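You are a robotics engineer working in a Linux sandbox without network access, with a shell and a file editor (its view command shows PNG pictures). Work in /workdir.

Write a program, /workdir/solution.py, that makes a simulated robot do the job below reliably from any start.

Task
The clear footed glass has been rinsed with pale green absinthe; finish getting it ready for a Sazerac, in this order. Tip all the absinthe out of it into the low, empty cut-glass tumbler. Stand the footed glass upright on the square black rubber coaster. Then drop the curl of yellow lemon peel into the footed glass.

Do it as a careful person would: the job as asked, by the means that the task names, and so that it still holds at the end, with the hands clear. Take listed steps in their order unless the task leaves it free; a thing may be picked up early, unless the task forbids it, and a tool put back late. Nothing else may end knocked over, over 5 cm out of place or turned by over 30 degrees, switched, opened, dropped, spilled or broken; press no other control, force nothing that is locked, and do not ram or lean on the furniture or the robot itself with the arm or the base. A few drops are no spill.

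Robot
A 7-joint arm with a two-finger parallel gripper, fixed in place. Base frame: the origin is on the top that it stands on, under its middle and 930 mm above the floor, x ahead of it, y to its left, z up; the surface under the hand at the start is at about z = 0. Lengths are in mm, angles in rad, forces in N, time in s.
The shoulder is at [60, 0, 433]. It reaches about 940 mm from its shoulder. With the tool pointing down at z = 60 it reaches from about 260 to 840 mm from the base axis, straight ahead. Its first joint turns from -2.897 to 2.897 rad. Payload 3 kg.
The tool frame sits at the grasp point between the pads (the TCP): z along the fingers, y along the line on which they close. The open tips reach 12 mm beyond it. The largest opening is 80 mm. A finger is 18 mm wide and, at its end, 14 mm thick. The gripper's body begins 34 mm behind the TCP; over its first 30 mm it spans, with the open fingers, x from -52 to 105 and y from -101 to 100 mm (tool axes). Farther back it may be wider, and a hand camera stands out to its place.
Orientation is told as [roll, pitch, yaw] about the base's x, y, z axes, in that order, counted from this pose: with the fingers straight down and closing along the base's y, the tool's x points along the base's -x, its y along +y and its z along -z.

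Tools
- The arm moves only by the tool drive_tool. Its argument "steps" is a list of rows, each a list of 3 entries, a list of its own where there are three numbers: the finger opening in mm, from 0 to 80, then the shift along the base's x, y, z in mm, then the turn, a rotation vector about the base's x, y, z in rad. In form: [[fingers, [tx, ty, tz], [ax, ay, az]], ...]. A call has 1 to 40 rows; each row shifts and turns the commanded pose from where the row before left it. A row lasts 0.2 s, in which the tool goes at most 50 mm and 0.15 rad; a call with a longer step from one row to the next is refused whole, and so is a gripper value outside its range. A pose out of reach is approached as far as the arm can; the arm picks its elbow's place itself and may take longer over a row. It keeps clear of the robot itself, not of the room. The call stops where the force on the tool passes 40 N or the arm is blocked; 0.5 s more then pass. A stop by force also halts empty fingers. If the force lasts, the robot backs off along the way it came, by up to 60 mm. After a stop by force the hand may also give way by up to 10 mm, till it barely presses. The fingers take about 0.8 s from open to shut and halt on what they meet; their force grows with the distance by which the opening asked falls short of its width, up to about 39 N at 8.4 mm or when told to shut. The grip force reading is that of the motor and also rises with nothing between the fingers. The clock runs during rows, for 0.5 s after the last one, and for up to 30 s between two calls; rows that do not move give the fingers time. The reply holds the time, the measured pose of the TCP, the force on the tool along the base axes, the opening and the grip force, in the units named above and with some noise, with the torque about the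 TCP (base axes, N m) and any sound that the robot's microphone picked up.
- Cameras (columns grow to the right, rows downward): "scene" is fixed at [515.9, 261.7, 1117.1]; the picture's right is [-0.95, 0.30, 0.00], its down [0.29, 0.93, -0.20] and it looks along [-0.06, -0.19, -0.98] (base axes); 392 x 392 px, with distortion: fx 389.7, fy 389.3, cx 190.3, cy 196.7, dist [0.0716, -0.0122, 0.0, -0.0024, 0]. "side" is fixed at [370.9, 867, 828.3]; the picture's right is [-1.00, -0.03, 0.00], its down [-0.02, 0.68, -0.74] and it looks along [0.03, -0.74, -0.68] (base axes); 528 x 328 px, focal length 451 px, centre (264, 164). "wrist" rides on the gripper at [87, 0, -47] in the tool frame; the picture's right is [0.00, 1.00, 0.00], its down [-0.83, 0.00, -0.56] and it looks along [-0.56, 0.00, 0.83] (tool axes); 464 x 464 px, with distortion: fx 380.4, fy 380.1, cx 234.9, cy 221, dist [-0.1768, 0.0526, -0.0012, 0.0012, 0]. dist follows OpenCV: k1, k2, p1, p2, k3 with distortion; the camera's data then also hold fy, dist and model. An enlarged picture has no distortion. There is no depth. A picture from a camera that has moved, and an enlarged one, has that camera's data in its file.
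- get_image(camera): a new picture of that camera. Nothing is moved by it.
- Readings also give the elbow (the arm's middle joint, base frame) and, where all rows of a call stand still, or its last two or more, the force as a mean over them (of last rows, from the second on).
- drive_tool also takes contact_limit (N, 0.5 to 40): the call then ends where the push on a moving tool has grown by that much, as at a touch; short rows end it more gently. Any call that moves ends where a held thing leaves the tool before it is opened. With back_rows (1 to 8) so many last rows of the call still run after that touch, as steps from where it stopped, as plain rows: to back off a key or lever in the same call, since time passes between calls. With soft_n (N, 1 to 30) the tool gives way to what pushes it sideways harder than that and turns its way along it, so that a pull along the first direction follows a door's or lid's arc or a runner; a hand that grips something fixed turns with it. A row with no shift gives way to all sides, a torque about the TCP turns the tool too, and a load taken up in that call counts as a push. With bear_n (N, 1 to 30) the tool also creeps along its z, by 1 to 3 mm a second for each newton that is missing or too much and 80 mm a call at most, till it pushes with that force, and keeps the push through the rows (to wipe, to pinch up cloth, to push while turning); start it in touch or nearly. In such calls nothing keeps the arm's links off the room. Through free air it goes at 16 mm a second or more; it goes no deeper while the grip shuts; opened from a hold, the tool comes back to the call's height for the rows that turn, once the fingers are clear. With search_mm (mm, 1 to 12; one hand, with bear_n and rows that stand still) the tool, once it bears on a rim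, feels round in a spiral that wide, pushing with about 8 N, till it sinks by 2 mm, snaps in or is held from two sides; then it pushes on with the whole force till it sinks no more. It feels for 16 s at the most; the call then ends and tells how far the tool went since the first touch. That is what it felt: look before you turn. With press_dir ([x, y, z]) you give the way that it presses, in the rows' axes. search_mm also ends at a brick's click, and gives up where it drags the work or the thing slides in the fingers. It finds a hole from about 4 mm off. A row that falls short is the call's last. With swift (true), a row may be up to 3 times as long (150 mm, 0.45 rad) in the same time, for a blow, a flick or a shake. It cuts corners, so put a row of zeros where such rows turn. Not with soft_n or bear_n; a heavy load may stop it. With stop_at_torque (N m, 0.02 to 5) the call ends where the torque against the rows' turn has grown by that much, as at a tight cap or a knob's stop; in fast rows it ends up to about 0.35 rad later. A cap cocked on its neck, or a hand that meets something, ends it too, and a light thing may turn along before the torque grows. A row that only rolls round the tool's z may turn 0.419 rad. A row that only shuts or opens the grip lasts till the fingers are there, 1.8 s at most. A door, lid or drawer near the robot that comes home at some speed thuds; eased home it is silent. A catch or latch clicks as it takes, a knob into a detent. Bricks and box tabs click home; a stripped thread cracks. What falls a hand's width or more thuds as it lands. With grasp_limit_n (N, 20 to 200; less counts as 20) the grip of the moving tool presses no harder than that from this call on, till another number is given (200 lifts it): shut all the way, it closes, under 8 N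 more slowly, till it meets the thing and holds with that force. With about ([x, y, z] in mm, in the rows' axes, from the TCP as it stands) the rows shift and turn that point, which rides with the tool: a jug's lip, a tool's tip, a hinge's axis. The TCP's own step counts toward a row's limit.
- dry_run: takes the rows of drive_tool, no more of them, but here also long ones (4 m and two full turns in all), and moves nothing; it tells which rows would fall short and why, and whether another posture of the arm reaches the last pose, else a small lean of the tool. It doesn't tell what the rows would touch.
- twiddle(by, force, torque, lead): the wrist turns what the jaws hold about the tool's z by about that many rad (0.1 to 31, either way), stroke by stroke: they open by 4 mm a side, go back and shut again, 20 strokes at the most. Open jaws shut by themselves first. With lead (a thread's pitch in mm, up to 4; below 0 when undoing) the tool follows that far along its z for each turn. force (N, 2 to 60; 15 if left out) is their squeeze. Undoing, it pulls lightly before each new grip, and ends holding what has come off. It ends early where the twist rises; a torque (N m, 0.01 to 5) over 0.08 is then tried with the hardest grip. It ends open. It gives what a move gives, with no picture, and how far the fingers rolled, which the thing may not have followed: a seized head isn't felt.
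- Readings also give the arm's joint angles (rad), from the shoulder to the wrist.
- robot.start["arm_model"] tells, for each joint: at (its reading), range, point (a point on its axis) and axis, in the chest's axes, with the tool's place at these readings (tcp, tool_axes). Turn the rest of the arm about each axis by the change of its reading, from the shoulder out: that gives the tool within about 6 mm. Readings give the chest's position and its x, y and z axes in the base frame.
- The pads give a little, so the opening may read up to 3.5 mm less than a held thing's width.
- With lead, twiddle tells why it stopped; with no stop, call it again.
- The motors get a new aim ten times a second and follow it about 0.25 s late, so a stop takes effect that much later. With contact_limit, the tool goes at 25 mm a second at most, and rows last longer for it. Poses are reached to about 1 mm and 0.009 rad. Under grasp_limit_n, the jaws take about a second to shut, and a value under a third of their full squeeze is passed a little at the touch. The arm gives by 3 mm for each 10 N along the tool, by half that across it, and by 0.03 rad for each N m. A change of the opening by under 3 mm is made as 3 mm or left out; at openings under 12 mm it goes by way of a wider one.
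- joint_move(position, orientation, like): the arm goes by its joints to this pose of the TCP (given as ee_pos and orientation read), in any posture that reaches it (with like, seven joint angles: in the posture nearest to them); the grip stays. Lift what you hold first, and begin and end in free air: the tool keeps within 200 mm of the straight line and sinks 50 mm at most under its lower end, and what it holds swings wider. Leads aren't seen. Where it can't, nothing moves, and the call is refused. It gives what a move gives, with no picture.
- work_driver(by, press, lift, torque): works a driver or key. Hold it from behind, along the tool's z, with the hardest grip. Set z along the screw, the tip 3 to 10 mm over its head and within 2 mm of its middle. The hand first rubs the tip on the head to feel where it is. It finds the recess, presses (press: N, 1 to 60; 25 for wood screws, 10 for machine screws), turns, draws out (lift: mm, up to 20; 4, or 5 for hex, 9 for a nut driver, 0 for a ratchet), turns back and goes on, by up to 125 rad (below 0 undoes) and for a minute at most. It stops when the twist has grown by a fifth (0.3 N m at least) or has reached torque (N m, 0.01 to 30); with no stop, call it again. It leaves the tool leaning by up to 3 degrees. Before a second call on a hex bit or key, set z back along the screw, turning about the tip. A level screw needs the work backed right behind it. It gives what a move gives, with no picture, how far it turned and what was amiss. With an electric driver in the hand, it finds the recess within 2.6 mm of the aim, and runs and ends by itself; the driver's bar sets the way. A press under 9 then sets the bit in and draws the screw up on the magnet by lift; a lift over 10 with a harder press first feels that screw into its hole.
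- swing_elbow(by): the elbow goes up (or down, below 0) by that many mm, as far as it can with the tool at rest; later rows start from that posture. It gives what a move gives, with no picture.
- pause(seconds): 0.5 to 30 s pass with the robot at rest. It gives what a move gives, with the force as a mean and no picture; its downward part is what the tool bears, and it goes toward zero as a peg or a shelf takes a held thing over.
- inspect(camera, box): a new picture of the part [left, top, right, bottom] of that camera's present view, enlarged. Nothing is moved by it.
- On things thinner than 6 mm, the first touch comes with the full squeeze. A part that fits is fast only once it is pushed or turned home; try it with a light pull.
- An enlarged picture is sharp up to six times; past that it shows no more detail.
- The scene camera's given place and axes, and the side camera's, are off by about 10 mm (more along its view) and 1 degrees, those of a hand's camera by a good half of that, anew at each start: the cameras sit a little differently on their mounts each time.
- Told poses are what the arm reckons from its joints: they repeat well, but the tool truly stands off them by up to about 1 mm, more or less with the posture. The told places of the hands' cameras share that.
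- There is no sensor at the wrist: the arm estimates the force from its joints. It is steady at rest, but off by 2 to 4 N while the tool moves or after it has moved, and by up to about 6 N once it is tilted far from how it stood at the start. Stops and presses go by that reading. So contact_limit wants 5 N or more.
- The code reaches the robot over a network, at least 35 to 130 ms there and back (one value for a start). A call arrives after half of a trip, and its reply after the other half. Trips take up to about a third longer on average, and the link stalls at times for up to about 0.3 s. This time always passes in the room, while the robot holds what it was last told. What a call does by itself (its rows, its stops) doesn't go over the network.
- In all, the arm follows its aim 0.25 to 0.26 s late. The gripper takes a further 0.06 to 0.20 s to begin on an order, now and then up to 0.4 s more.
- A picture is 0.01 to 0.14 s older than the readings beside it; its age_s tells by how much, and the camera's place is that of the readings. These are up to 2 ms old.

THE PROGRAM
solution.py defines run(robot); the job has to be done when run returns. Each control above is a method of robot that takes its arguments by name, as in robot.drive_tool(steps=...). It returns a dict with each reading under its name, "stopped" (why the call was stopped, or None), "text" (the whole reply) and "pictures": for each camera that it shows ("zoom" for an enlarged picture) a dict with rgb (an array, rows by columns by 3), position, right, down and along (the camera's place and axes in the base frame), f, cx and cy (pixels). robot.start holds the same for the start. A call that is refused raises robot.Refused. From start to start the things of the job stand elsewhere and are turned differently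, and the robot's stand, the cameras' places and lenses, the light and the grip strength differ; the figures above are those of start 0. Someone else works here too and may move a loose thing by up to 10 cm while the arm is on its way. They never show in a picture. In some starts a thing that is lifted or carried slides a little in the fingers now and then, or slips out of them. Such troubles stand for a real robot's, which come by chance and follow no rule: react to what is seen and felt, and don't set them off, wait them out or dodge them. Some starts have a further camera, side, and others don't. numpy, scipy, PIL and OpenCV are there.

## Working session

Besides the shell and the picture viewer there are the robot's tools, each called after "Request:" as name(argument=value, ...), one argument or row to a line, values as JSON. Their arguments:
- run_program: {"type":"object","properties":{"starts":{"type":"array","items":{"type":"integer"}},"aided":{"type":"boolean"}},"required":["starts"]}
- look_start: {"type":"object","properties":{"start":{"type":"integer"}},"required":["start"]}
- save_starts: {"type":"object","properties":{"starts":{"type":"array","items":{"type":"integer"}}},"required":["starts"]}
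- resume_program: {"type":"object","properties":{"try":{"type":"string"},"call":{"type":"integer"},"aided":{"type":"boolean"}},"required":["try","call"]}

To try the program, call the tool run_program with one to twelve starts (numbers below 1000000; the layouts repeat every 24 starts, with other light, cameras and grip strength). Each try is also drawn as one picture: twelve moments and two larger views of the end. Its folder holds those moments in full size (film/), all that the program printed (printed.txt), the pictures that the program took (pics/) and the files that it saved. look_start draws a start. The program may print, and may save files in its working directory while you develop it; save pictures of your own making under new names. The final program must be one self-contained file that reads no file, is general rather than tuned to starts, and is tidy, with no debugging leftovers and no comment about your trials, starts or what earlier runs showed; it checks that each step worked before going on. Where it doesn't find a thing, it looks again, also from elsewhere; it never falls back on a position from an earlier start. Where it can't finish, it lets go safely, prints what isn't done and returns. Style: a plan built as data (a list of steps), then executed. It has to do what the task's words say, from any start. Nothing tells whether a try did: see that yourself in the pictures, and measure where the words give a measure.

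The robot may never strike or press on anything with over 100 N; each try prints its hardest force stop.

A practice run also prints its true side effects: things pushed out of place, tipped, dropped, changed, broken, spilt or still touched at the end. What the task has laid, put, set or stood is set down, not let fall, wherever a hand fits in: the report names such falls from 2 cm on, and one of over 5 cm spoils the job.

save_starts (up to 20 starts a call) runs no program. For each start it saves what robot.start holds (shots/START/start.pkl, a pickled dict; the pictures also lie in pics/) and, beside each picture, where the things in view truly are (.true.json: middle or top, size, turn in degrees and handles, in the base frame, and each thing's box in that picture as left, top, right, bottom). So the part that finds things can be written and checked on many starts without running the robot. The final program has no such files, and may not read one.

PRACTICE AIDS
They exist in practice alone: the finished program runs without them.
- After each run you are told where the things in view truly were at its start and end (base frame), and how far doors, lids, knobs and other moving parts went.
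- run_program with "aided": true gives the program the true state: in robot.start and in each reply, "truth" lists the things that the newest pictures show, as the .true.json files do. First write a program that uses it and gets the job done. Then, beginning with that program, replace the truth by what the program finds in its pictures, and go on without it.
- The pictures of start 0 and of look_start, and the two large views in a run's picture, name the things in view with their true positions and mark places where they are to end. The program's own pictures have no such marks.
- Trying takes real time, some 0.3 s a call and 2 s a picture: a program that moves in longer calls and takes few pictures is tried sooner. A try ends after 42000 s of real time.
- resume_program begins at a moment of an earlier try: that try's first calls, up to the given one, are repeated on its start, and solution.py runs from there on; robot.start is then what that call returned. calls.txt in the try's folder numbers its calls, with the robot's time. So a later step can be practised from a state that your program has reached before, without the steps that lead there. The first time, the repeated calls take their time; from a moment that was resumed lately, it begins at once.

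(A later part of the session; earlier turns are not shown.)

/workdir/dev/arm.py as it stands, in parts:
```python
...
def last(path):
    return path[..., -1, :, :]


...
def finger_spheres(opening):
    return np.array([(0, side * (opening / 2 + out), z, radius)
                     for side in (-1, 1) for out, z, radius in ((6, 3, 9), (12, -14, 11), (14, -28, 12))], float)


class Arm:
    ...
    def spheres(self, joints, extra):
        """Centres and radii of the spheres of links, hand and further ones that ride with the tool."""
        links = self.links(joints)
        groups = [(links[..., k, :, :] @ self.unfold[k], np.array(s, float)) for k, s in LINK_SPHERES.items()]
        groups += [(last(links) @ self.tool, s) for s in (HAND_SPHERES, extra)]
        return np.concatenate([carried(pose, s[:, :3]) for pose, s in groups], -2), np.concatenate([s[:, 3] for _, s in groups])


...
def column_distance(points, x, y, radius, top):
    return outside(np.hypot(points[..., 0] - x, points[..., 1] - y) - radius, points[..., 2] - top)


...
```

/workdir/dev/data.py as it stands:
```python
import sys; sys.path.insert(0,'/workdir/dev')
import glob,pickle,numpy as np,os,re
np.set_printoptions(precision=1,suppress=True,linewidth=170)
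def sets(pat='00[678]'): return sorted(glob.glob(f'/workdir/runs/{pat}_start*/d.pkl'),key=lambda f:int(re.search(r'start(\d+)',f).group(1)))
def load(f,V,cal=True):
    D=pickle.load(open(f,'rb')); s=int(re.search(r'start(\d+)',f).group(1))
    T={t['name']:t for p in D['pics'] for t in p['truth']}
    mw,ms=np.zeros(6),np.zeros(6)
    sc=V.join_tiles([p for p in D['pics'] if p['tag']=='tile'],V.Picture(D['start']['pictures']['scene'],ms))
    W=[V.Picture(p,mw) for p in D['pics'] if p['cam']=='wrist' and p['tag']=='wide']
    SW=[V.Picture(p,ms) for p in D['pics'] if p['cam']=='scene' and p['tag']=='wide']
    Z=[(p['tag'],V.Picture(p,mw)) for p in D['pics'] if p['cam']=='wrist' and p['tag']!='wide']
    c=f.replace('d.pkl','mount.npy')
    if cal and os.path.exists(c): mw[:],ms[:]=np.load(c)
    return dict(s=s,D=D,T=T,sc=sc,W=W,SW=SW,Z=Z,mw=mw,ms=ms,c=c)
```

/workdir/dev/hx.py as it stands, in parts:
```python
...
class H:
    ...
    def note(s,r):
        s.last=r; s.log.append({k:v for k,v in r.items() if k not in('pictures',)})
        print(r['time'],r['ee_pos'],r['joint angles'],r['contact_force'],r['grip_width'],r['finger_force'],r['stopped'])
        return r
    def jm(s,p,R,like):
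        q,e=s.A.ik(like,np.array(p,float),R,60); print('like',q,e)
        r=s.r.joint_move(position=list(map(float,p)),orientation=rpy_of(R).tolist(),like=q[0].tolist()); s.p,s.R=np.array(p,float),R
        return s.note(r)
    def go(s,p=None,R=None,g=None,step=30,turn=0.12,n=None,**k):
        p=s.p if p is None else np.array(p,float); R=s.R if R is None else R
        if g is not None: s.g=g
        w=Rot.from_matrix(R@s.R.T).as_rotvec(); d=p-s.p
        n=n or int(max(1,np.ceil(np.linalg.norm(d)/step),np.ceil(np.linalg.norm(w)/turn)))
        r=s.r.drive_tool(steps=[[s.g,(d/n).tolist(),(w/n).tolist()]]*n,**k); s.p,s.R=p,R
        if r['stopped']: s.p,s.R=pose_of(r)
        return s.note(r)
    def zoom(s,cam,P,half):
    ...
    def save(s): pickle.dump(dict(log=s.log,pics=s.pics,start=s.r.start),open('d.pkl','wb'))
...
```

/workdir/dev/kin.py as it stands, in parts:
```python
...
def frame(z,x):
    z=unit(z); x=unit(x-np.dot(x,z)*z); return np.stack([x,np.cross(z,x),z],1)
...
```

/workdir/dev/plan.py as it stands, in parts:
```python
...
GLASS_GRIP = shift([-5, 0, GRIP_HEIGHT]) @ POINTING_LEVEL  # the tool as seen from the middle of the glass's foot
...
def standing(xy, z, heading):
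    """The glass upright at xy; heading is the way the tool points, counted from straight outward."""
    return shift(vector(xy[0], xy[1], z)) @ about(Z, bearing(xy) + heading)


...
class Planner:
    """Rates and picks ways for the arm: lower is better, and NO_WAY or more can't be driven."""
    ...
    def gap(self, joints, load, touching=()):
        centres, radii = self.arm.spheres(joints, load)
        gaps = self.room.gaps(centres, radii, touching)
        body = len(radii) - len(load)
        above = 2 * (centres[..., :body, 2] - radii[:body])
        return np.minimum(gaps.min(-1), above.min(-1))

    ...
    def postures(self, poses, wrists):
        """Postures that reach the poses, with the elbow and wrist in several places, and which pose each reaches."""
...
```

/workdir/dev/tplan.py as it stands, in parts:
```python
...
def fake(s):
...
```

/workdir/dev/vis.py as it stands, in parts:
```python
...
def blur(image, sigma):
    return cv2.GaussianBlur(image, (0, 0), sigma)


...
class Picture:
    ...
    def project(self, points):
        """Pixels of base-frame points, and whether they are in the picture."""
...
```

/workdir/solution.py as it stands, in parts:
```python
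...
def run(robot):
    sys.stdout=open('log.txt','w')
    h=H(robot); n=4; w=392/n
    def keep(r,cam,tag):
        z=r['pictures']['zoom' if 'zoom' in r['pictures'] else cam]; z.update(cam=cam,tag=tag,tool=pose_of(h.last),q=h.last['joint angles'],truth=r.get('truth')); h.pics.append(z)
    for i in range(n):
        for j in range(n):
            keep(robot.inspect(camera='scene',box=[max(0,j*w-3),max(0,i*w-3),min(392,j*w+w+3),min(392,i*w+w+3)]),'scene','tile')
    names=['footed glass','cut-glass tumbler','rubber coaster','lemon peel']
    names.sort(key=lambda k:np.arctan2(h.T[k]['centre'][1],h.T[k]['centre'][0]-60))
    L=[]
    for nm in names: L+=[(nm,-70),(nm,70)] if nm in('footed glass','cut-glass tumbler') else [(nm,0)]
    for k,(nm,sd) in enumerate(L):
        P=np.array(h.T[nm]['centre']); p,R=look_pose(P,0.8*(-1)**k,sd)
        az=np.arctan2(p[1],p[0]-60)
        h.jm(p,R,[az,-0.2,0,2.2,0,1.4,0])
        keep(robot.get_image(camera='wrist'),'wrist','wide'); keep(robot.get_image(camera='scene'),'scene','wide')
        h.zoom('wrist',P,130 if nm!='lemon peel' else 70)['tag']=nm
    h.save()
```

View /workdir/pics/m.png

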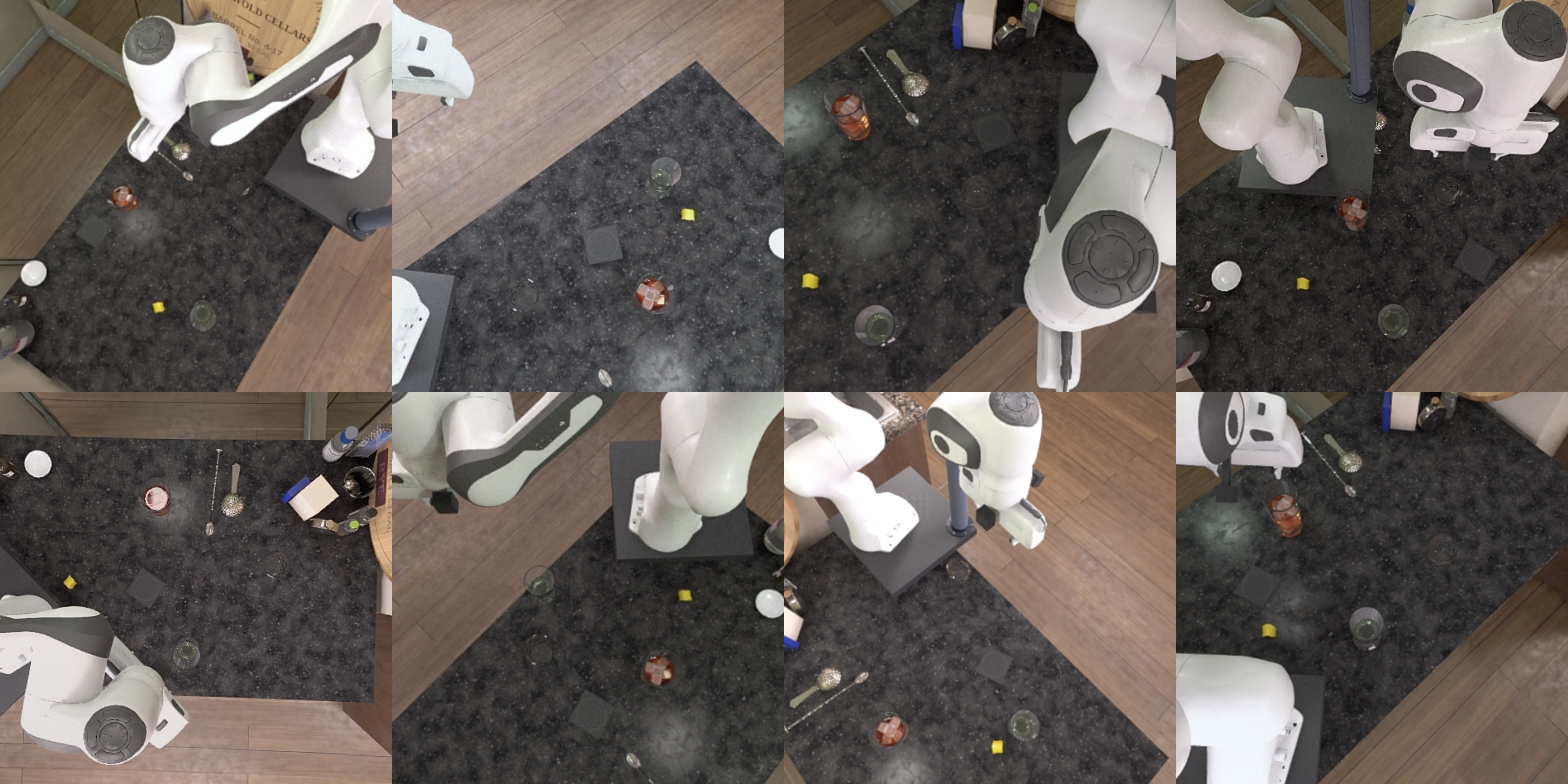

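```bash
cd /workdir/dev; cat > /tmp/d2.py <<'E'
import sys,os; sys.path.insert(0,'/workdir/dev'); os.environ['FLOOR']='1'
from tplan import *
for s in (2,8):
    R,T=fake(s); A=Arm(pickle.load(open(f'/workdir/shots/{s}/start.pkl','rb'))); P=Planner(A,R)
    xy=R.places[COASTER]; H=np.arange(-180,180,5 if s==2 else 10.)
    print(s,xy,T.get('mixing glass',{}).get('centre'),T['rubber coaster'].get('turn'), T['rubber coaster'].keys())
    poses=standing(xy,4,H)@GLASS_GRIP
    q,ix=P.postures(poses,(-2.6,-2,-1,0,1,2,2.6))
    c,r=A.spheres(q,finger_spheres(70))
    g=P.gap(q,finger_spheres(70),(GLASS,COASTER))
    if s==2: g=(column_distance(c,*T['mixing glass']['centre'][:2],43,149)-r).min(-1)
    sp=np.minimum(q-A.low,A.high-q).min(-1)
    for k in range(len(H)):
        m=np.where(ix==k)[0]
        if len(m): b=m[np.argmax(np.minimum(g[m],200*sp[m]))]; print(H[k],len(m),g[b].round(),sp[b].round(2),q[b])
E
python3 /tmp/d2.py
```

```text
2 [519. 653.] [481.0, 513.0, 75.0] None dict_keys(['name', 'centre', 'size', 'yaw', 'tilt', 'foot_top_z', 'box', 'boxes'])
-60 18 5.0 0.04 [ 1.37  1.68 -0.48  0.65 -1.25  1.2  -0.84]
-55 20 -2.0 0.06 [ 1.55  1.67 -0.8   0.88 -1.01  0.97 -0.76]
-50 20 -8.0 0.28 [ 1.11  1.45  0.09  1.   -2.04  1.3  -0.65]
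-45 19 -12.0 0.25 [ 0.8   1.48  0.54  1.13 -2.56  1.44 -0.73]
-40 19 -20.0 0.37 [ 1.12  1.35  0.    1.17 -2.18  1.19 -0.5 ]
-35 19 -27.0 0.39 [ 1.27  1.34 -0.23  1.21 -2.11  1.04 -0.37]
-30 19 -36.0 0.05 [ 0.69  1.39  0.52  1.32 -2.82  1.3  -0.62]
-25 18 -48.0 0.41 [ 1.31  1.32 -0.33  1.28 -2.29  0.96 -0.17]
-20 23 -46.0 0.02 [ 0.28  1.69  0.98  1.37  2.84  1.17 -0.91]
-15 19 -35.0 0.02 [ 0.3   1.6   0.9   1.38  2.84  1.1  -0.8 ]
-10 15 -32.0 0.02 [ 0.35  1.51  0.79  1.38  2.84  1.05 -0.67]
-5 12 -32.0 0.02 [ 0.44  1.42  0.65  1.38  2.84  1.01 -0.51]
0 13 -40.0 0.02 [ 0.55  1.33  0.48  1.38  2.84  1.   -0.32]
5 12 -52.0 0.09 [ 1.55  1.47 -0.74  1.38 -2.78  0.99  0.58]
10 15 -64.0 0.02 [0.85 1.24 0.08 1.38 2.84 1.05 0.08]
15 19 -75.0 0.02 [ 0.99  1.25 -0.12  1.38  2.84  1.1   0.26]
20 23 -81.0 0.02 [ 1.64  1.68 -0.98  1.37 -2.84  1.17  0.91]
25 18 -74.0 0.31 [0.42 1.42 0.6  1.26 2.08 0.82 0.07]
30 19 -63.0 0.32 [0.46 1.4  0.53 1.23 1.99 0.86 0.2 ]
35 19 -54.0 0.41 [ 0.81  1.32 -0.01  1.23  2.29  1.16  0.44]
40 19 -63.0 0.34 [0.6  1.39 0.29 1.14 1.93 1.04 0.44]
45 19 -58.0 0.33 [ 0.78  1.39 -0.02  1.09  2.08  1.23  0.57]
50 20 -61.0 0.16 [ 1.14  1.57 -0.66  1.04  2.61  1.52  0.82]
55 20 -49.0 0.16 [0.52 1.57 0.46 0.86 1.4  1.12 0.71]
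60 18 -37.0 0.04 [0.55 1.68 0.48 0.65 1.25 1.2  0.84]
8 [291. -17.] None None dict_keys(['name', 'centre', 'size', 'yaw', 'tilt', 'foot_top_z', 'boxes'])
-180.0 35 -2.0 0.46 [-0.89  1.27  0.67  1.98 -0.48  1.88  0.56]
-170.0 35 3.0 0.45 [-0.81  1.27  0.68  1.97 -0.57  1.94  0.55]
-160.0 35 20.0 0.45 [-0.73  1.28  0.69  1.98 -0.65  1.98  0.52]
-150.0 35 18.0 0.63 [-0.37  1.1   0.46  2.03 -0.57  1.85  0.31]
-140.0 34 -7.0 0.51 [ 1.09  1.22 -0.62  2.12  0.19  1.57 -0.59]
-130.0 33 -1.0 0.74 [ 0.69  0.99 -0.27  2.17 -0.25  1.51 -0.22]
-120.0 32 -10.0 0.46 [-0.46  1.27  0.7   2.12 -1.01  2.1   0.45]
-110.0 31 -68.0 0.47 [-0.4   1.26  0.7   2.18 -1.1   2.12  0.44]
-100.0 31 -106.0 0.48 [-0.34  1.24  0.69  2.24 -1.19  2.13  0.43]
-90.0 31 -106.0 0.49 [-0.28  1.24  0.67  2.31 -1.29  2.14  0.42]
-80.0 29 -79.0 0.52 [ 1.56  1.11 -0.51  2.51 -0.38  1.02 -0.27]
-70.0 28 -38.0 0.51 [ 1.2   0.97 -0.28  2.53 -0.87  1.18  0.1 ]
-60.0 27 -38.0 0.49 [ 0.68  0.95  0.11  2.54 -1.26  1.55  0.36]
-50.0 25 -86.0 0.45 [ 0.15  1.13  0.46  2.59 -1.61  2.06  0.47]
-40.0 34 -136.0 0.28 [ 2.18  1.31 -0.47  2.75 -0.52  0.6  -0.03]
-30.0 35 -136.0 0.3 [ 2.    1.24 -0.4   2.74 -1.02  0.76  0.39]
-20.0 35 -136.0 0.31 [ 0.67  1.16  0.18  2.72 -1.78  1.96  0.66]
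-10.0 34 -189.0 0.3 [ 1.49  1.23 -0.11  2.73 -1.55  1.4   0.81]
0.0 33 -265.0 0.07 [-0.22  1.37 -0.07  2.86  2.79  2.65 -0.24]
10.0 34 -189.0 0.19 [-0.1   1.36 -0.21  2.84  2.63  2.63 -0.25]
20.0 34 -140.0 0.23 [-2.61  1.42  0.35  2.81  0.67  0.47 -0.25]
30.0 35 -136.0 0.35 [-1.02  1.07 -0.08  2.68  1.58  1.66 -0.61]
40.0 34 -95.0 0.34 [-1.97  1.17  0.42  2.7   0.97  0.84 -0.28]
50.0 25 -42.0 0.41 [-1.48  1.01  0.25  2.63  1.12  1.15 -0.32]
60.0 27 -42.0 0.4 [-1.97  1.18  0.51  2.64  0.5   0.82  0.14]
70.0 28 -43.0 0.45 [-1.96  1.2   0.55  2.59  0.29  0.87  0.33]
80.0 29 -51.0 0.44 [-2.01  1.28  0.6   2.53 -0.    0.96  0.58]
90.0 31 -58.0 0.45 [-1.9   1.28  0.63  2.46 -0.05  1.07  0.62]
100.0 31 -56.0 0.72 [-0.62  0.93 -0.07  2.31  0.8   1.54 -0.11]
110.0 31 -54.0 0.47 [ 0.25  1.25 -0.7   2.18  1.1   2.12 -0.44]
120.0 32 -42.0 0.68 [-0.03  1.05 -0.43  2.16  0.82  1.83 -0.27]
130.0 33 -8.0 0.77 [-0.48  0.95 -0.01  2.15  0.46  1.61  0.01]
140.0 34 -5.0 0.64 [-1.02  1.09  0.47  2.12 -0.02  1.55  0.42]
150.0 35 -2.0 0.63 [-0.92  1.1   0.47  2.08 -0.09  1.62  0.42]
160.0 35 -2.0 0.58 [-0.9   1.15  0.53  2.04 -0.22  1.7   0.46]
170.0 35 -2.0 0.52 [-0.9   1.21  0.6   2.   -0.35  1.79  0.52]
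```

```bash
cd /workdir
cat > /tmp/p1.py <<'E'
import sys; sys.path.insert(0,'/workdir/dev')
import data,vis as V,cv2,numpy as np
ims=[]
for f in data.sets()[:10]:
    d=data.load(f,V); z=[p for t,p in d['Z'] if t=='lemon peel'][0]
    u,_=z.project(np.array([d['T']['lemon peel']['centre']],float)); x,y=u[0].astype(int)
    im=np.pad(z.rgb,((100,100),(100,100),(0,0)))[y:y+200,x:x+200]; ims.append(cv2.resize(im,(300,300),interpolation=cv2.INTER_CUBIC))
print(d['T']['lemon peel'])
cv2.imwrite('pics/m.png',np.vstack([np.hstack(ims[:5]),np.hstack(ims[5:])])[...,::-1])
E
python3 /tmp/p1.py
```

```text
{'name': 'lemon peel', 'centre': [658.0, 375.0, 13.0], 'corners': [[674.0, 363.0, 9.0], [671.0, 387.0, 11.0], [643.0, 387.0, 10.0], [644.0, 365.0, 6.0]], 'top_z': 21.0}
```

View /workdir/pics/m.png

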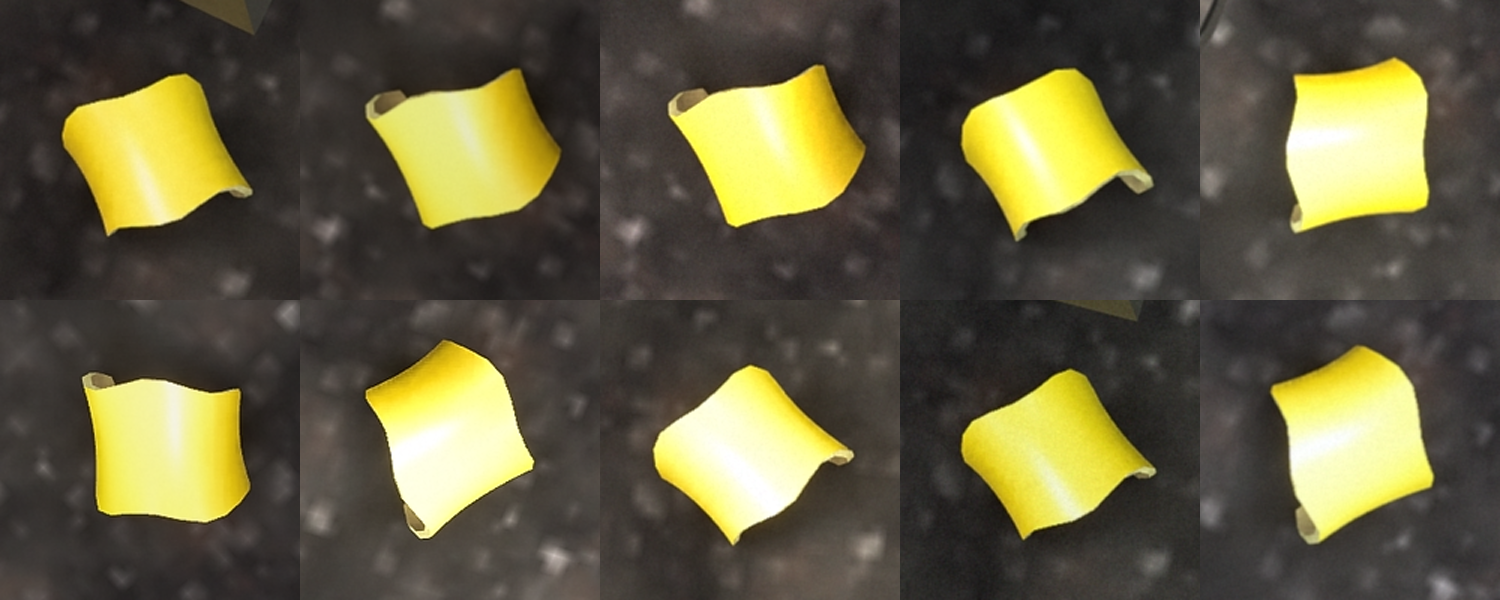

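```bash
cd /workdir; cat > dev/exp_peel.py <<'E'
import sys,os,re; sys.path.insert(0,'/workdir/dev')
from hx import *
def run(robot):
    s=int(re.search(r'start(\d+)',os.getcwd()).group(1)); v=s//24
    out=sys.stdout; sys.stdout=open('log.txt','w')
    h=H(robot); t=h.T['lemon peel']; c=np.array(t['corners']); P=np.array(t['centre']); G=np.array(h.T['footed glass']['centre'])
    d=(c[1]-c[2]+c[0]-c[3])[:2]; a=np.arctan2(d[1],d[0])+[0,np.pi/2,np.pi/4,0][v%4]
    az=np.arctan2(P[1],P[0]-60); a=(a-np.pi/2-az+np.pi/2)%np.pi-np.pi/2+az
    R=frame(np.array([0,0,-1.]),-np.array([np.cos(a),np.sin(a),0]))
    h.jm([P[0],P[1],250],R,[az,0.3,0,2,0,1.2,0]); h.go([P[0],P[1],70],g=55); h.zoom('wrist',P,50)
    h.go([P[0],P[1],14.5],step=15)
    def rep(tag):
        z=h.zoom('wrist',h.p,45); tt=[x for x in z['truth'] if x['name']=='lemon peel'][0]
        print(tag,h.last['grip_width'],h.last['finger_force'],h.last['contact_force'],tt['centre'],tt['corners'],tt['top_z'],file=out)
    for g in ([26,20,14] if v%4<3 else [14,0]):
        h.go(g=g,grasp_limit_n=20); rep(g)
    h.go([P[0],P[1],80]); rep('up')
    h.go([P[0],P[1],190]); h.go([G[0],G[1],190]); h.go([G[0],G[1],135]); rep('over')
    h.go(g=45); h.go(n=3); rep('open'); h.go([G[0],G[1],200]); h.zoom('wrist',G,70); h.save()
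E
cp dev/exp_peel.py solution.py
```

```text
(no output)
```

Request:
run_program(
  starts=[1,25,49,73],
  aided=true,
)

```text
start 1: the program ran to its end; ended at 19 s after 21 calls; force stops 0; side effects: none; picture: runs/008_start1/film.png
truly, at the start (base frame, mm): footed glass middle [393.0, 305.0, 58.0], turned -121.0 degrees; cut-glass tumbler middle [125.0, 388.0, 42.0], turned 69.0 degrees; rubber coaster middle [508.0, 148.0, 2.0], turned -138.0 degrees; lemon peel middle [446.0, 375.0, 13.0]
truly, at the end (base frame, mm): footed glass middle [393.0, 305.0, 58.0], turned -122.0 degrees; cut-glass tumbler middle [125.0, 388.0, 42.0], turned 69.0 degrees; rubber coaster middle [508.0, 148.0, 2.0], turned -138.0 degrees; lemon peel middle [393.0, 299.0, 54.0]; ice cube middle [409.0, 91.0, 91.0], turned 160.0 degrees; ice cube middle [429.0, 83.0, 105.0], turned -97.0 degrees; mixing glass middle [430.0, 83.0, 75.0], turned -135.0 degrees; ice cube middle [422.0, 63.0, 90.0], turned -108.0 degrees; small white dish middle [755.0, 256.0, 10.0], turned -135.0 degrees; soda bottle cap middle [799.0, 427.0, 270.0], turned -135.0 degrees; absinthe atomiser middle [795.0, 327.0, 53.0], turned -135.0 degrees; soda water bottle middle [799.0, 427.0, 140.0], turned -135.0 degrees
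truly, parts that move: atomiser button slides from 0 (shut) to 4 (open) mm: -0 at the start, -0 to -0 on the way, -0 at the end
26 26.0 0.0 [-0.7, 1.0, -1.0] [446.0, 376.0, 13.0] [[459.0, 363.0, 11.0], [458.0, 388.0, 13.0], [435.0, 389.0, 13.0], [433.0, 366.0, 9.0]] 23.0
20 19.0 0.4 [-0.8, 0.8, -1.0] [446.0, 376.0, 14.0] [[454.0, 363.0, 11.0], [455.0, 388.0, 14.0], [437.0, 390.0, 13.0], [436.0, 365.0, 14.0]] 25.0
14 12.2 0.1 [-0.9, 1.1, -1.0] [445.0, 376.0, 15.0] [[452.0, 364.0, 21.0], [452.0, 389.0, 19.0], [440.0, 391.0, 17.0], [440.0, 365.0, 20.0]] 27.0
up 12.2 0.1 [0.3, 0.4, -1.2] [445.0, 376.0, 81.0] [[451.0, 364.0, 86.0], [452.0, 389.0, 84.0], [440.0, 390.0, 83.0], [440.0, 365.0, 85.0]] 92.0
over 12.2 0.0 [-0.6, -0.1, -0.5] [393.0, 306.0, 136.0] [[399.0, 294.0, 141.0], [399.0, 319.0, 139.0], [387.0, 321.0, 138.0], [387.0, 295.0, 141.0]] 148.0
open 45.2 0.0 [-0.5, 0.3, -0.4] [393.0, 299.0, 54.0] [[411.0, 292.0, 50.0], [399.0, 315.0, 54.0], [375.0, 304.0, 51.0], [384.0, 285.0, 47.0]] 62.0

start 25: the program ran to its end; ended at 17 s after 21 calls; force stops 2, the hardest at 106 N; side effects: none; picture: runs/008_start25/film.png
truly, at the start (base frame, mm): footed glass middle [393.0, 305.0, 58.0], turned -121.0 degrees; cut-glass tumbler middle [125.0, 388.0, 42.0], turned 69.0 degrees; rubber coaster middle [508.0, 148.0, 2.0], turned -138.0 degrees; lemon peel middle [446.0, 375.0, 13.0]
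truly, at the end (base frame, mm): footed glass middle [391.0, 306.0, 58.0], turned -122.0 degrees; cut-glass tumbler middle [125.0, 388.0, 42.0], turned 69.0 degrees; rubber coaster middle [508.0, 148.0, 2.0], turned -138.0 degrees; lemon peel middle [446.0, 375.0, 13.0]; ice cube middle [409.0, 91.0, 91.0], turned 160.0 degrees; ice cube middle [429.0, 83.0, 105.0], turned -97.0 degrees; mixing glass middle [430.0, 83.0, 75.0], turned -135.0 degrees; ice cube middle [422.0, 63.0, 90.0], turned -108.0 degrees; atomiser button middle [795.0, 327.0, 113.0], slid to -0.0 (shut 0.0, open 4.0); small white dish middle [755.0, 256.0, 10.0], turned -135.0 degrees; soda bottle cap middle [799.0, 427.0, 270.0], turned -135.0 degrees; soda water bottle middle [799.0, 427.0, 140.0], turned -135.0 degrees; absinthe atomiser middle [795.0, 327.0, 53.0], turned -135.0 degrees
truly, parts that move: atomiser button slides from 0 (shut) to 4 (open) mm: -0 at the start, -0 to -0 on the way, -0 at the end
26 26.0 0.1 [-0.3, 0.1, 2.1] [446.0, 375.0, 13.0] [[461.0, 363.0, 9.0], [459.0, 387.0, 11.0], [431.0, 386.0, 10.0], [432.0, 365.0, 6.0]] 21.0
20 19.9 0.0 [-0.3, 0.2, 2.0] [446.0, 375.0, 13.0] [[461.0, 363.0, 9.0], [459.0, 387.0, 11.0], [431.0, 386.0, 10.0], [432.0, 365.0, 6.0]] 21.0
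14 14.1 0.0 [-0.3, 0.1, 2.0] [446.0, 375.0, 13.0] [[461.0, 363.0, 9.0], [459.0, 387.0, 11.0], [431.0, 386.0, 10.0], [432.0, 365.0, 6.0]] 21.0
up 14.1 0.1 [0.1, 1.6, 0.7] [446.0, 375.0, 13.0] [[461.0, 363.0, 9.0], [459.0, 387.0, 11.0], [431.0, 386.0, 10.0], [432.0, 365.0, 6.0]] 21.0
over 14.1 0.1 [-0.4, 1.4, 2.1] [446.0, 375.0, 13.0] [[461.0, 363.0, 9.0], [459.0, 387.0, 11.0], [431.0, 386.0, 10.0], [432.0, 365.0, 6.0]] 21.0
open 44.9 0.1 [-0.2, 1.4, 2.2] [446.0, 375.0, 13.0] [[461.0, 363.0, 9.0], [459.0, 387.0, 11.0], [431.0, 386.0, 10.0], [432.0, 365.0, 6.0]] 21.0

start 49: the program ran to its end; ended at 21 s after 21 calls; force stops 2, the hardest at 110 N; side effects: none; picture: runs/008_start49/film.png
truly, at the start (base frame, mm): footed glass middle [393.0, 306.0, 58.0], turned -121.0 degrees; cut-glass tumbler middle [125.0, 388.0, 42.0], turned 69.0 degrees; rubber coaster middle [508.0, 148.0, 2.0], turned -138.0 degrees; lemon peel middle [446.0, 375.0, 13.0]; ice cube middle [409.0, 91.0, 91.0], turned 160.0 degrees; ice cube middle [429.0, 83.0, 105.0], turned -97.0 degrees; ice cube middle [422.0, 63.0, 90.0], turned -108.0 degrees; mixing glass middle [430.0, 84.0, 75.0], turned -135.0 degrees
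truly, at the end (base frame, mm): footed glass middle [387.0, 303.0, 58.0], turned -115.0 degrees; cut-glass tumbler middle [125.0, 388.0, 42.0], turned 69.0 degrees; rubber coaster middle [508.0, 148.0, 2.0], turned -138.0 degrees; lemon peel middle [446.0, 375.0, 13.0]; ice cube middle [409.0, 91.0, 91.0], turned 160.0 degrees; ice cube middle [429.0, 83.0, 105.0], turned -97.0 degrees; mixing glass middle [430.0, 84.0, 75.0], turned -135.0 degrees; ice cube middle [422.0, 63.0, 90.0], turned -108.0 degrees; small white dish middle [755.0, 256.0, 10.0], turned -135.0 degrees; soda bottle cap middle [799.0, 427.0, 270.0], turned -135.0 degrees; soda water bottle middle [799.0, 427.0, 140.0], turned -135.0 degrees; absinthe atomiser middle [795.0, 328.0, 53.0], turned -135.0 degrees
truly, parts that move: atomiser button slides from 0 (shut) to 4 (open) mm: -0 at the start, -0 to -0 on the way, -0 at the end
26 27.4 0.1 [-0.9, -0.7, 2.3] [446.0, 375.0, 13.0] [[461.0, 363.0, 9.0], [459.0, 387.0, 11.0], [431.0, 387.0, 10.0], [432.0, 365.0, 6.0]] 21.0
20 19.9 0.1 [-0.6, -0.1, 1.9] [446.0, 375.0, 13.0] [[461.0, 363.0, 9.0], [459.0, 387.0, 11.0], [431.0, 387.0, 10.0], [432.0, 365.0, 6.0]] 21.0
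14 12.9 0.0 [-0.9, 0.0, 1.4] [446.0, 375.0, 13.0] [[461.0, 363.0, 9.0], [459.0, 387.0, 11.0], [431.0, 387.0, 10.0], [432.0, 365.0, 6.0]] 21.0
up 12.9 0.0 [0.2, 0.8, 0.5] [446.0, 375.0, 13.0] [[461.0, 363.0, 9.0], [459.0, 387.0, 11.0], [431.0, 387.0, 10.0], [432.0, 365.0, 6.0]] 21.0
over 12.9 0.1 [0.7, 0.3, 1.8] [446.0, 375.0, 13.0] [[461.0, 363.0, 9.0], [459.0, 387.0, 11.0], [431.0, 387.0, 10.0], [432.0, 365.0, 6.0]] 21.0
open 44.9 0.0 [0.9, 0.2, 1.0] [446.0, 375.0, 13.0] [[461.0, 363.0, 9.0], [459.0, 387.0, 11.0], [431.0, 387.0, 10.0], [432.0, 365.0, 6.0]] 21.0

start 73: the program ran to its end; ended at 18 s after 19 calls; force stops 0; side effects: none; picture: runs/008_start73/film.png
truly, at the start (base frame, mm): footed glass middle [393.0, 306.0, 58.0], turned -121.0 degrees; cut-glass tumbler middle [125.0, 388.0, 42.0], turned 69.0 degrees; rubber coaster middle [508.0, 148.0, 2.0], turned -138.0 degrees; lemon peel middle [446.0, 375.0, 13.0]; ice cube middle [429.0, 83.0, 105.0], turned -97.0 degrees; ice cube middle [409.0, 91.0, 91.0], turned 160.0 degrees; ice cube middle [422.0, 63.0, 90.0], turned -108.0 degrees; mixing glass middle [430.0, 84.0, 75.0], turned -135.0 degrees
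truly, at the end (base frame, mm): footed glass middle [393.0, 306.0, 58.0], turned -121.0 degrees; cut-glass tumbler middle [125.0, 388.0, 42.0], turned 69.0 degrees; rubber coaster middle [508.0, 148.0, 2.0], turned -138.0 degrees; lemon peel middle [386.0, 296.0, 54.0]; ice cube middle [409.0, 91.0, 91.0], turned 160.0 degrees; ice cube middle [429.0, 83.0, 105.0], turned -97.0 degrees; mixing glass middle [430.0, 84.0, 75.0], turned -135.0 degrees; ice cube middle [422.0, 63.0, 90.0], turned -108.0 degrees; atomiser button middle [795.0, 328.0, 113.0], slid to -0.0 (shut 0.0, open 4.0); small white dish middle [755.0, 256.0, 10.0], turned -135.0 degrees; soda bottle cap middle [799.0, 427.0, 270.0], turned -135.0 degrees; soda water bottle middle [799.0, 427.0, 140.0], turned -135.0 degrees; absinthe atomiser middle [795.0, 328.0, 53.0], turned -135.0 degrees
truly, parts that move: atomiser button slides from 0 (shut) to 4 (open) mm: -0 at the start, -0 to -0 on the way, -0 at the end
14 12.6 0.2 [-1.1, 0.1, -0.4] [446.0, 376.0, 16.0] [[452.0, 364.0, 21.0], [453.0, 389.0, 16.0], [440.0, 390.0, 18.0], [440.0, 364.0, 20.0]] 27.0
0 1.9 24.2 [-1.3, 0.1, -0.3] [446.0, 376.0, 16.0] [[447.0, 364.0, 4.0], [448.0, 389.0, 21.0], [445.0, 389.0, 22.0], [443.0, 363.0, 26.0]] 28.0
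up 1.8 23.7 [0.0, 0.8, -0.3] [446.0, 376.0, 82.0] [[446.0, 363.0, 70.0], [448.0, 388.0, 87.0], [444.0, 389.0, 88.0], [442.0, 362.0, 92.0]] 94.0
over 1.8 23.9 [-0.8, 0.2, -0.7] [393.0, 306.0, 136.0] [[393.0, 294.0, 125.0], [395.0, 319.0, 141.0], [391.0, 320.0, 143.0], [389.0, 293.0, 147.0]] 149.0
open 45.2 0.1 [-0.7, 0.3, -0.7] [385.0, 297.0, 55.0] [[395.0, 284.0, 45.0], [396.0, 311.0, 58.0], [379.0, 310.0, 65.0], [377.0, 286.0, 47.0]] 70.0
```

```bash
cd /workdir
python3 - <<'E'
s=open('dev/exp_peel.py').read()
s=s.replace("[0,np.pi/2,np.pi/4,0][v%4]","np.radians([0,90,45,90,45,0][v])")
s=s.replace("    h.jm([P[0],P[1],250],R,[az,0.3,0,2,0,1.2,0]); h.go([P[0],P[1],70],g=55); h.zoom('wrist',P,50)\n    h.go([P[0],P[1],14.5],step=15)",
"""    if v>=3: R=R@Rot.from_rotvec([0,np.radians(-42),0]).as_matrix()
    h.jm([P[0],P[1],250],R,[az,0.3,0,2,0,1.2,0]); P[2]=14.5 if v<3 else 17; h.go(P-R[:,2]*80,g=55); h.zoom('wrist',P,50)
    h.go(P,step=15,contact_limit=8); print(h.p,h.R[:,0],file=out)""")
s=s.replace("([26,20,14] if v%4<3 else [14,0])","[18,12]").replace("tt['corners'],","")
s=s.replace("135]); rep","140],contact_limit=8); rep")
open('solution.py','w').write(s)
E
python3 -c "
from scipy.spatial.transform import Rotation as Rot; import numpy as np
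R=np.diag([-1,1,-1.])@Rot.from_rotvec([0,np.radians(-42),0]).as_matrix(); print(R)"
```

```text
[[-0.74314483  0.          0.66913061]
 [ 0.          1.          0.        ]
 [-0.66913061  0.         -0.74314483]]
```

```bash
cd /workdir; sed -i 's/np.radians(-42)/np.radians(42)/' solution.py; cp solution.py dev/exp_peel.py
```

```text
(no output)
```

Request:
run_program(
  starts=[33,57,81,105,129],
  aided=true,
)

```text
start 33: the program ran to its end; ended at 24 s after 19 calls; force stops 0; side effects: none; picture: runs/009_start33/film.png
truly, at the start (base frame, mm): footed glass middle [452.0, 286.0, 58.0], turned -103.0 degrees; cut-glass tumbler middle [116.0, 420.0, 42.0], turned 99.0 degrees; rubber coaster middle [284.0, 504.0, 2.0], turned 61.0 degrees; lemon peel middle [375.0, 49.0, 13.0]; ice cube middle [192.0, 175.0, 105.0], turned 173.0 degrees; ice cube middle [200.0, 195.0, 91.0], turned 70.0 degrees
truly, at the end (base frame, mm): footed glass middle [452.0, 286.0, 58.0], turned -103.0 degrees; cut-glass tumbler middle [116.0, 420.0, 42.0], turned 99.0 degrees; rubber coaster middle [284.0, 504.0, 2.0], turned 61.0 degrees; lemon peel middle [449.0, 286.0, 53.0]; ice cube middle [200.0, 195.0, 91.0], turned 70.0 degrees; ice cube middle [192.0, 175.0, 105.0], turned 173.0 degrees; mixing glass middle [192.0, 174.0, 75.0], turned 135.0 degrees; ice cube middle [172.0, 181.0, 90.0], turned 162.0 degrees
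[375.   49.   14.5] [-0.02 -1.    0.  ]
18 16.4 0.9 [0.7, -0.5, 2.2] [375.0, 47.0, 11.0] 20.0
12 11.9 0.9 [0.7, -0.5, 2.3] [376.0, 47.0, 10.0] 20.0
up 11.9 1.0 [0.5, 1.6, 1.1] [375.0, 47.0, 76.0] 86.0
over 11.9 1.5 [0.2, -0.7, 1.1] [453.0, 284.0, 136.0] 146.0
open 44.8 0.1 [0.2, -0.7, 1.1] [449.0, 286.0, 53.0] 60.0

start 57: the program ran to its end; ended at 23 s after 19 calls; force stops 0; side effects: none; picture: runs/009_start57/film.png
truly, at the start (base frame, mm): footed glass middle [452.0, 286.0, 58.0], turned -103.0 degrees; cut-glass tumbler middle [116.0, 420.0, 42.0], turned 99.0 degrees; rubber coaster middle [284.0, 504.0, 2.0], turned 61.0 degrees; lemon peel middle [375.0, 49.0, 13.0]; ice cube middle [192.0, 175.0, 105.0], turned 173.0 degrees; ice cube middle [200.0, 195.0, 91.0], turned 70.0 degrees; ice cube middle [172.0, 181.0, 90.0], turned 162.0 degrees; mixing glass middle [192.0, 174.0, 75.0], turned 135.0 degrees
truly, at the end (base frame, mm): footed glass middle [452.0, 286.0, 58.0], turned -103.0 degrees; cut-glass tumbler middle [116.0, 420.0, 42.0], turned 99.0 degrees; rubber coaster middle [284.0, 504.0, 2.0], turned 61.0 degrees; lemon peel middle [442.0, 289.0, 54.0]; ice cube middle [200.0, 195.0, 91.0], turned 70.0 degrees; ice cube middle [192.0, 175.0, 105.0], turned 173.0 degrees; mixing glass middle [192.0, 174.0, 75.0], turned 135.0 degrees; ice cube middle [172.0, 181.0, 90.0], turned 162.0 degrees; top left bar cupboard drawer middle [445.0, 91.0, -153.0], slid to 0.0 (shut 0.0, open 455.0)
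truly, parts that move: top left bar cupboard drawer slides from 0 (shut) to 455 (open) mm: 0 at the start, 0 to 0 on the way, 0 at the end; second left bar cupboard drawer slides from 0 (shut) to 455 (open) mm: 0 at the start, 0 to 0 on the way, 0 at the end
[375.   49.   14.5] [-0.72 -0.69  0.  ]
18 17.7 0.9 [0.7, -0.5, -0.1] [375.0, 48.0, 20.0] 30.0
12 11.2 0.4 [0.7, -0.5, 0.0] [375.0, 48.0, 21.0] 32.0
up 11.2 0.7 [1.4, 0.0, -1.3] [374.0, 49.0, 87.0] 97.0
over 11.2 1.1 [0.3, 0.7, 0.9] [453.0, 286.0, 147.0] 158.0
open 45.2 0.1 [0.5, 0.8, 0.8] [442.0, 289.0, 54.0] 68.0

start 81: the program ran to its end; ended at 23 s after 19 calls; force stops 0; side effects: none; picture: runs/009_start81/film.png
truly, at the start (base frame, mm): footed glass middle [452.0, 286.0, 58.0], turned -103.0 degrees; cut-glass tumbler middle [116.0, 420.0, 42.0], turned 99.0 degrees; rubber coaster middle [284.0, 504.0, 2.0], turned 61.0 degrees; lemon peel middle [375.0, 49.0, 13.0]; soda bottle cap middle [536.0, -195.0, 270.0], turned 135.0 degrees; soda water bottle middle [536.0, -195.0, 140.0], turned 135.0 degrees; absinthe atomiser middle [436.0, -192.0, 53.0], turned 135.0 degrees; small white dish middle [366.0, -151.0, 10.0], turned 135.0 degrees
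truly, at the end (base frame, mm): footed glass middle [452.0, 286.0, 58.0], turned -103.0 degrees; cut-glass tumbler middle [116.0, 420.0, 42.0], turned 99.0 degrees; rubber coaster middle [284.0, 504.0, 2.0], turned 61.0 degrees; lemon peel middle [460.0, 300.0, 55.0]; ice cube middle [200.0, 195.0, 91.0], turned 70.0 degrees; ice cube middle [192.0, 175.0, 105.0], turned 173.0 degrees; mixing glass middle [192.0, 174.0, 75.0], turned 135.0 degrees; ice cube middle [172.0, 181.0, 90.0], turned 162.0 degrees
[375.  49.  17.] [-0.01 -0.74  0.67]
18 17.1 0.6 [-1.5, 0.9, 1.8] [374.0, 52.0, 15.0] 23.0
12 12.2 1.6 [-1.5, 1.1, 1.8] [374.0, 53.0, 16.0] 26.0
up 12.2 0.9 [0.1, 1.1, -0.9] [374.0, 53.0, 78.0] 88.0
over 12.2 0.5 [-1.0, 0.3, 1.6] [452.0, 290.0, 138.0] 147.0
open 45.1 0.1 [-0.9, 0.3, 1.4] [460.0, 300.0, 55.0] 70.0

start 105: the program ran to its end; ended at 22 s after 19 calls; force stops 0; side effects: none; picture: runs/009_start105/film.png
truly, at the start (base frame, mm): footed glass middle [452.0, 286.0, 58.0], turned -103.0 degrees; cut-glass tumbler middle [116.0, 420.0, 42.0], turned 99.0 degrees; rubber coaster middle [284.0, 504.0, 2.0], turned 61.0 degrees; lemon peel middle [375.0, 49.0, 13.0]; ice cube middle [200.0, 195.0, 91.0], turned 70.0 degrees; ice cube middle [192.0, 175.0, 105.0], turned 173.0 degrees; ice cube middle [172.0, 181.0, 90.0], turned 162.0 degrees
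truly, at the end (base frame, mm): footed glass middle [452.0, 286.0, 58.0], turned -103.0 degrees; cut-glass tumbler middle [116.0, 420.0, 42.0], turned 99.0 degrees; rubber coaster middle [284.0, 504.0, 2.0], turned 61.0 degrees; lemon peel middle [463.0, 275.0, 53.0]; mixing glass middle [192.0, 174.0, 75.0], turned 135.0 degrees
[375.  49.  17.] [-0.53 -0.52  0.67]
18 18.2 0.7 [-2.1, -0.5, 2.3] [374.0, 48.0, 20.0] 29.0
12 12.2 0.2 [-2.1, -0.5, 2.3] [374.0, 48.0, 22.0] 32.0
up 12.2 0.7 [0.2, -0.2, 1.6] [374.0, 48.0, 85.0] 95.0
over 12.2 0.2 [-2.0, -1.8, 4.3] [452.0, 285.0, 145.0] 156.0
open 45.2 0.0 [-2.0, -1.8, 4.5] [463.0, 275.0, 53.0] 71.0

start 129: the program ran to its end; ended at 23 s after 19 calls; force stops 0; side effects: none; picture: runs/009_start129/film.png
truly, at the start (base frame, mm): footed glass middle [452.0, 286.0, 58.0], turned -103.0 degrees; cut-glass tumbler middle [116.0, 420.0, 42.0], turned 99.0 degrees; rubber coaster middle [284.0, 504.0, 2.0], turned 61.0 degrees; lemon peel middle [375.0, 49.0, 13.0]; ice cube middle [192.0, 175.0, 105.0], turned 173.0 degrees
truly, at the end (base frame, mm): footed glass middle [452.0, 286.0, 58.0], turned -103.0 degrees; cut-glass tumbler middle [116.0, 420.0, 42.0], turned 99.0 degrees; rubber coaster middle [284.0, 504.0, 2.0], turned 61.0 degrees; lemon peel middle [453.0, 298.0, 50.0]; mixing glass middle [192.0, 174.0, 75.0], turned 135.0 degrees
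[375.  49.  17.] [-0.74  0.01  0.67]
18 17.0 1.0 [1.6, -2.1, 0.7] [376.0, 50.0, 14.0] 25.0
12 11.2 0.5 [1.6, -2.1, 0.7] [376.0, 50.0, 15.0] 27.0
up 11.2 0.4 [1.3, -1.7, -0.2] [376.0, 50.0, 78.0] 90.0
over 11.2 0.1 [1.0, -3.0, 0.9] [454.0, 287.0, 138.0] 150.0
open 45.4 0.0 [0.9, -3.0, 0.9] [453.0, 298.0, 50.0] 66.0
```

```bash
cd /workdir
cat > /tmp/c1.py <<'E'
import sys; sys.path.insert(0,'/workdir/dev')
import data,vis as V,cv2,numpy as np
def tones(rgb):
    log=np.log(np.maximum(rgb,0)+10); return np.stack([log.mean(-1),log[...,0]-log[...,1],log[...,1]-log[...,2]],-1)
ims=[]
for f in data.sets():
    d=data.load(f,V)
    if d['s'] not in (2,4,11,32,33,29): continue
    row=[]
    for p in (d['SW'][0],d['W'][0],d['W'][-1]):
        t=tones(V.blur(p.rgb.astype(np.float32),2)); ref=np.median(t[t[...,0]<np.percentile(t[...,0],30)],0); t=t-ref
        im=np.clip(t*[100,500,500]+[30,60,60],0,255).astype(np.uint8)
        fl=(t[...,1]>.1)&(t[...,1]<.4)&(t[...,2]>.1)&(t[...,2]<.4)
        if p is d['SW'][0] and fl.any(): print(d['s'],ref,np.percentile(t[fl],[5,50,95],axis=0).T.round(2).tolist())
        row+= [cv2.resize(p.rgb,(250,250)),cv2.resize(im,(250,250))]
    ims.append(np.hstack(row))
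cv2.imwrite('pics/m.png',np.vstack(ims)[...,::-1])
E
python3 /tmp/c1.py
```

```text
Traceback (most recent call last):
  File "/tmp/c1.py", line 7, in <module>
    d=data.load(f,V)
  File "/workdir/dev/data.py", line 9, in load
    sc=V.join_tiles([p for p in D['pics'] if p['tag']=='tile'],V.Picture(D['start']['pictures']['scene'],ms))
                                             ~^^^^^^^
KeyError: 'tag'
```

View /workdir/pics/m.png

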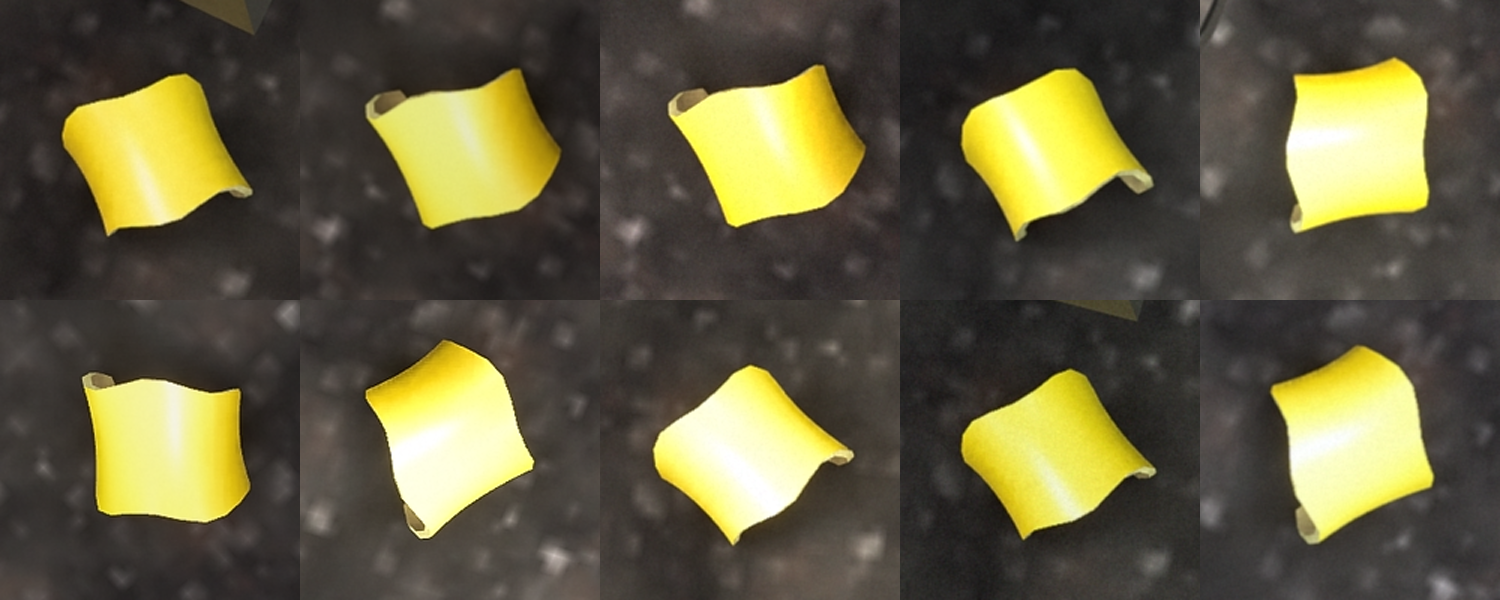

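```bash
cd /workdir; sed -i "s/00\[678\]/00[67]/" dev/data.py; python3 /tmp/c1.py
```

```text
2 [3.7 0.1 0. ] [[0.22, 0.74, 1.07], [0.11, 0.17, 0.19], [0.12, 0.22, 0.31]]
4 [ 3.9  0.1 -0. ] [[0.47, 0.73, 0.88], [0.14, 0.2, 0.24], [0.12, 0.2, 0.29]]
11 [3.8 0.1 0. ] [[0.3, 0.98, 1.12], [0.11, 0.14, 0.25], [0.1, 0.13, 0.24]]
29 [3.9 0.1 0. ] [[0.29, 0.69, 0.94], [0.15, 0.22, 0.24], [0.13, 0.24, 0.3]]
32 [3.8 0.1 0. ] [[0.33, 1.01, 1.17], [0.12, 0.18, 0.23], [0.11, 0.19, 0.28]]
33 [3.6 0.1 0.1] [[0.52, 0.85, 0.92], [0.14, 0.18, 0.2], [0.14, 0.17, 0.28]]
```

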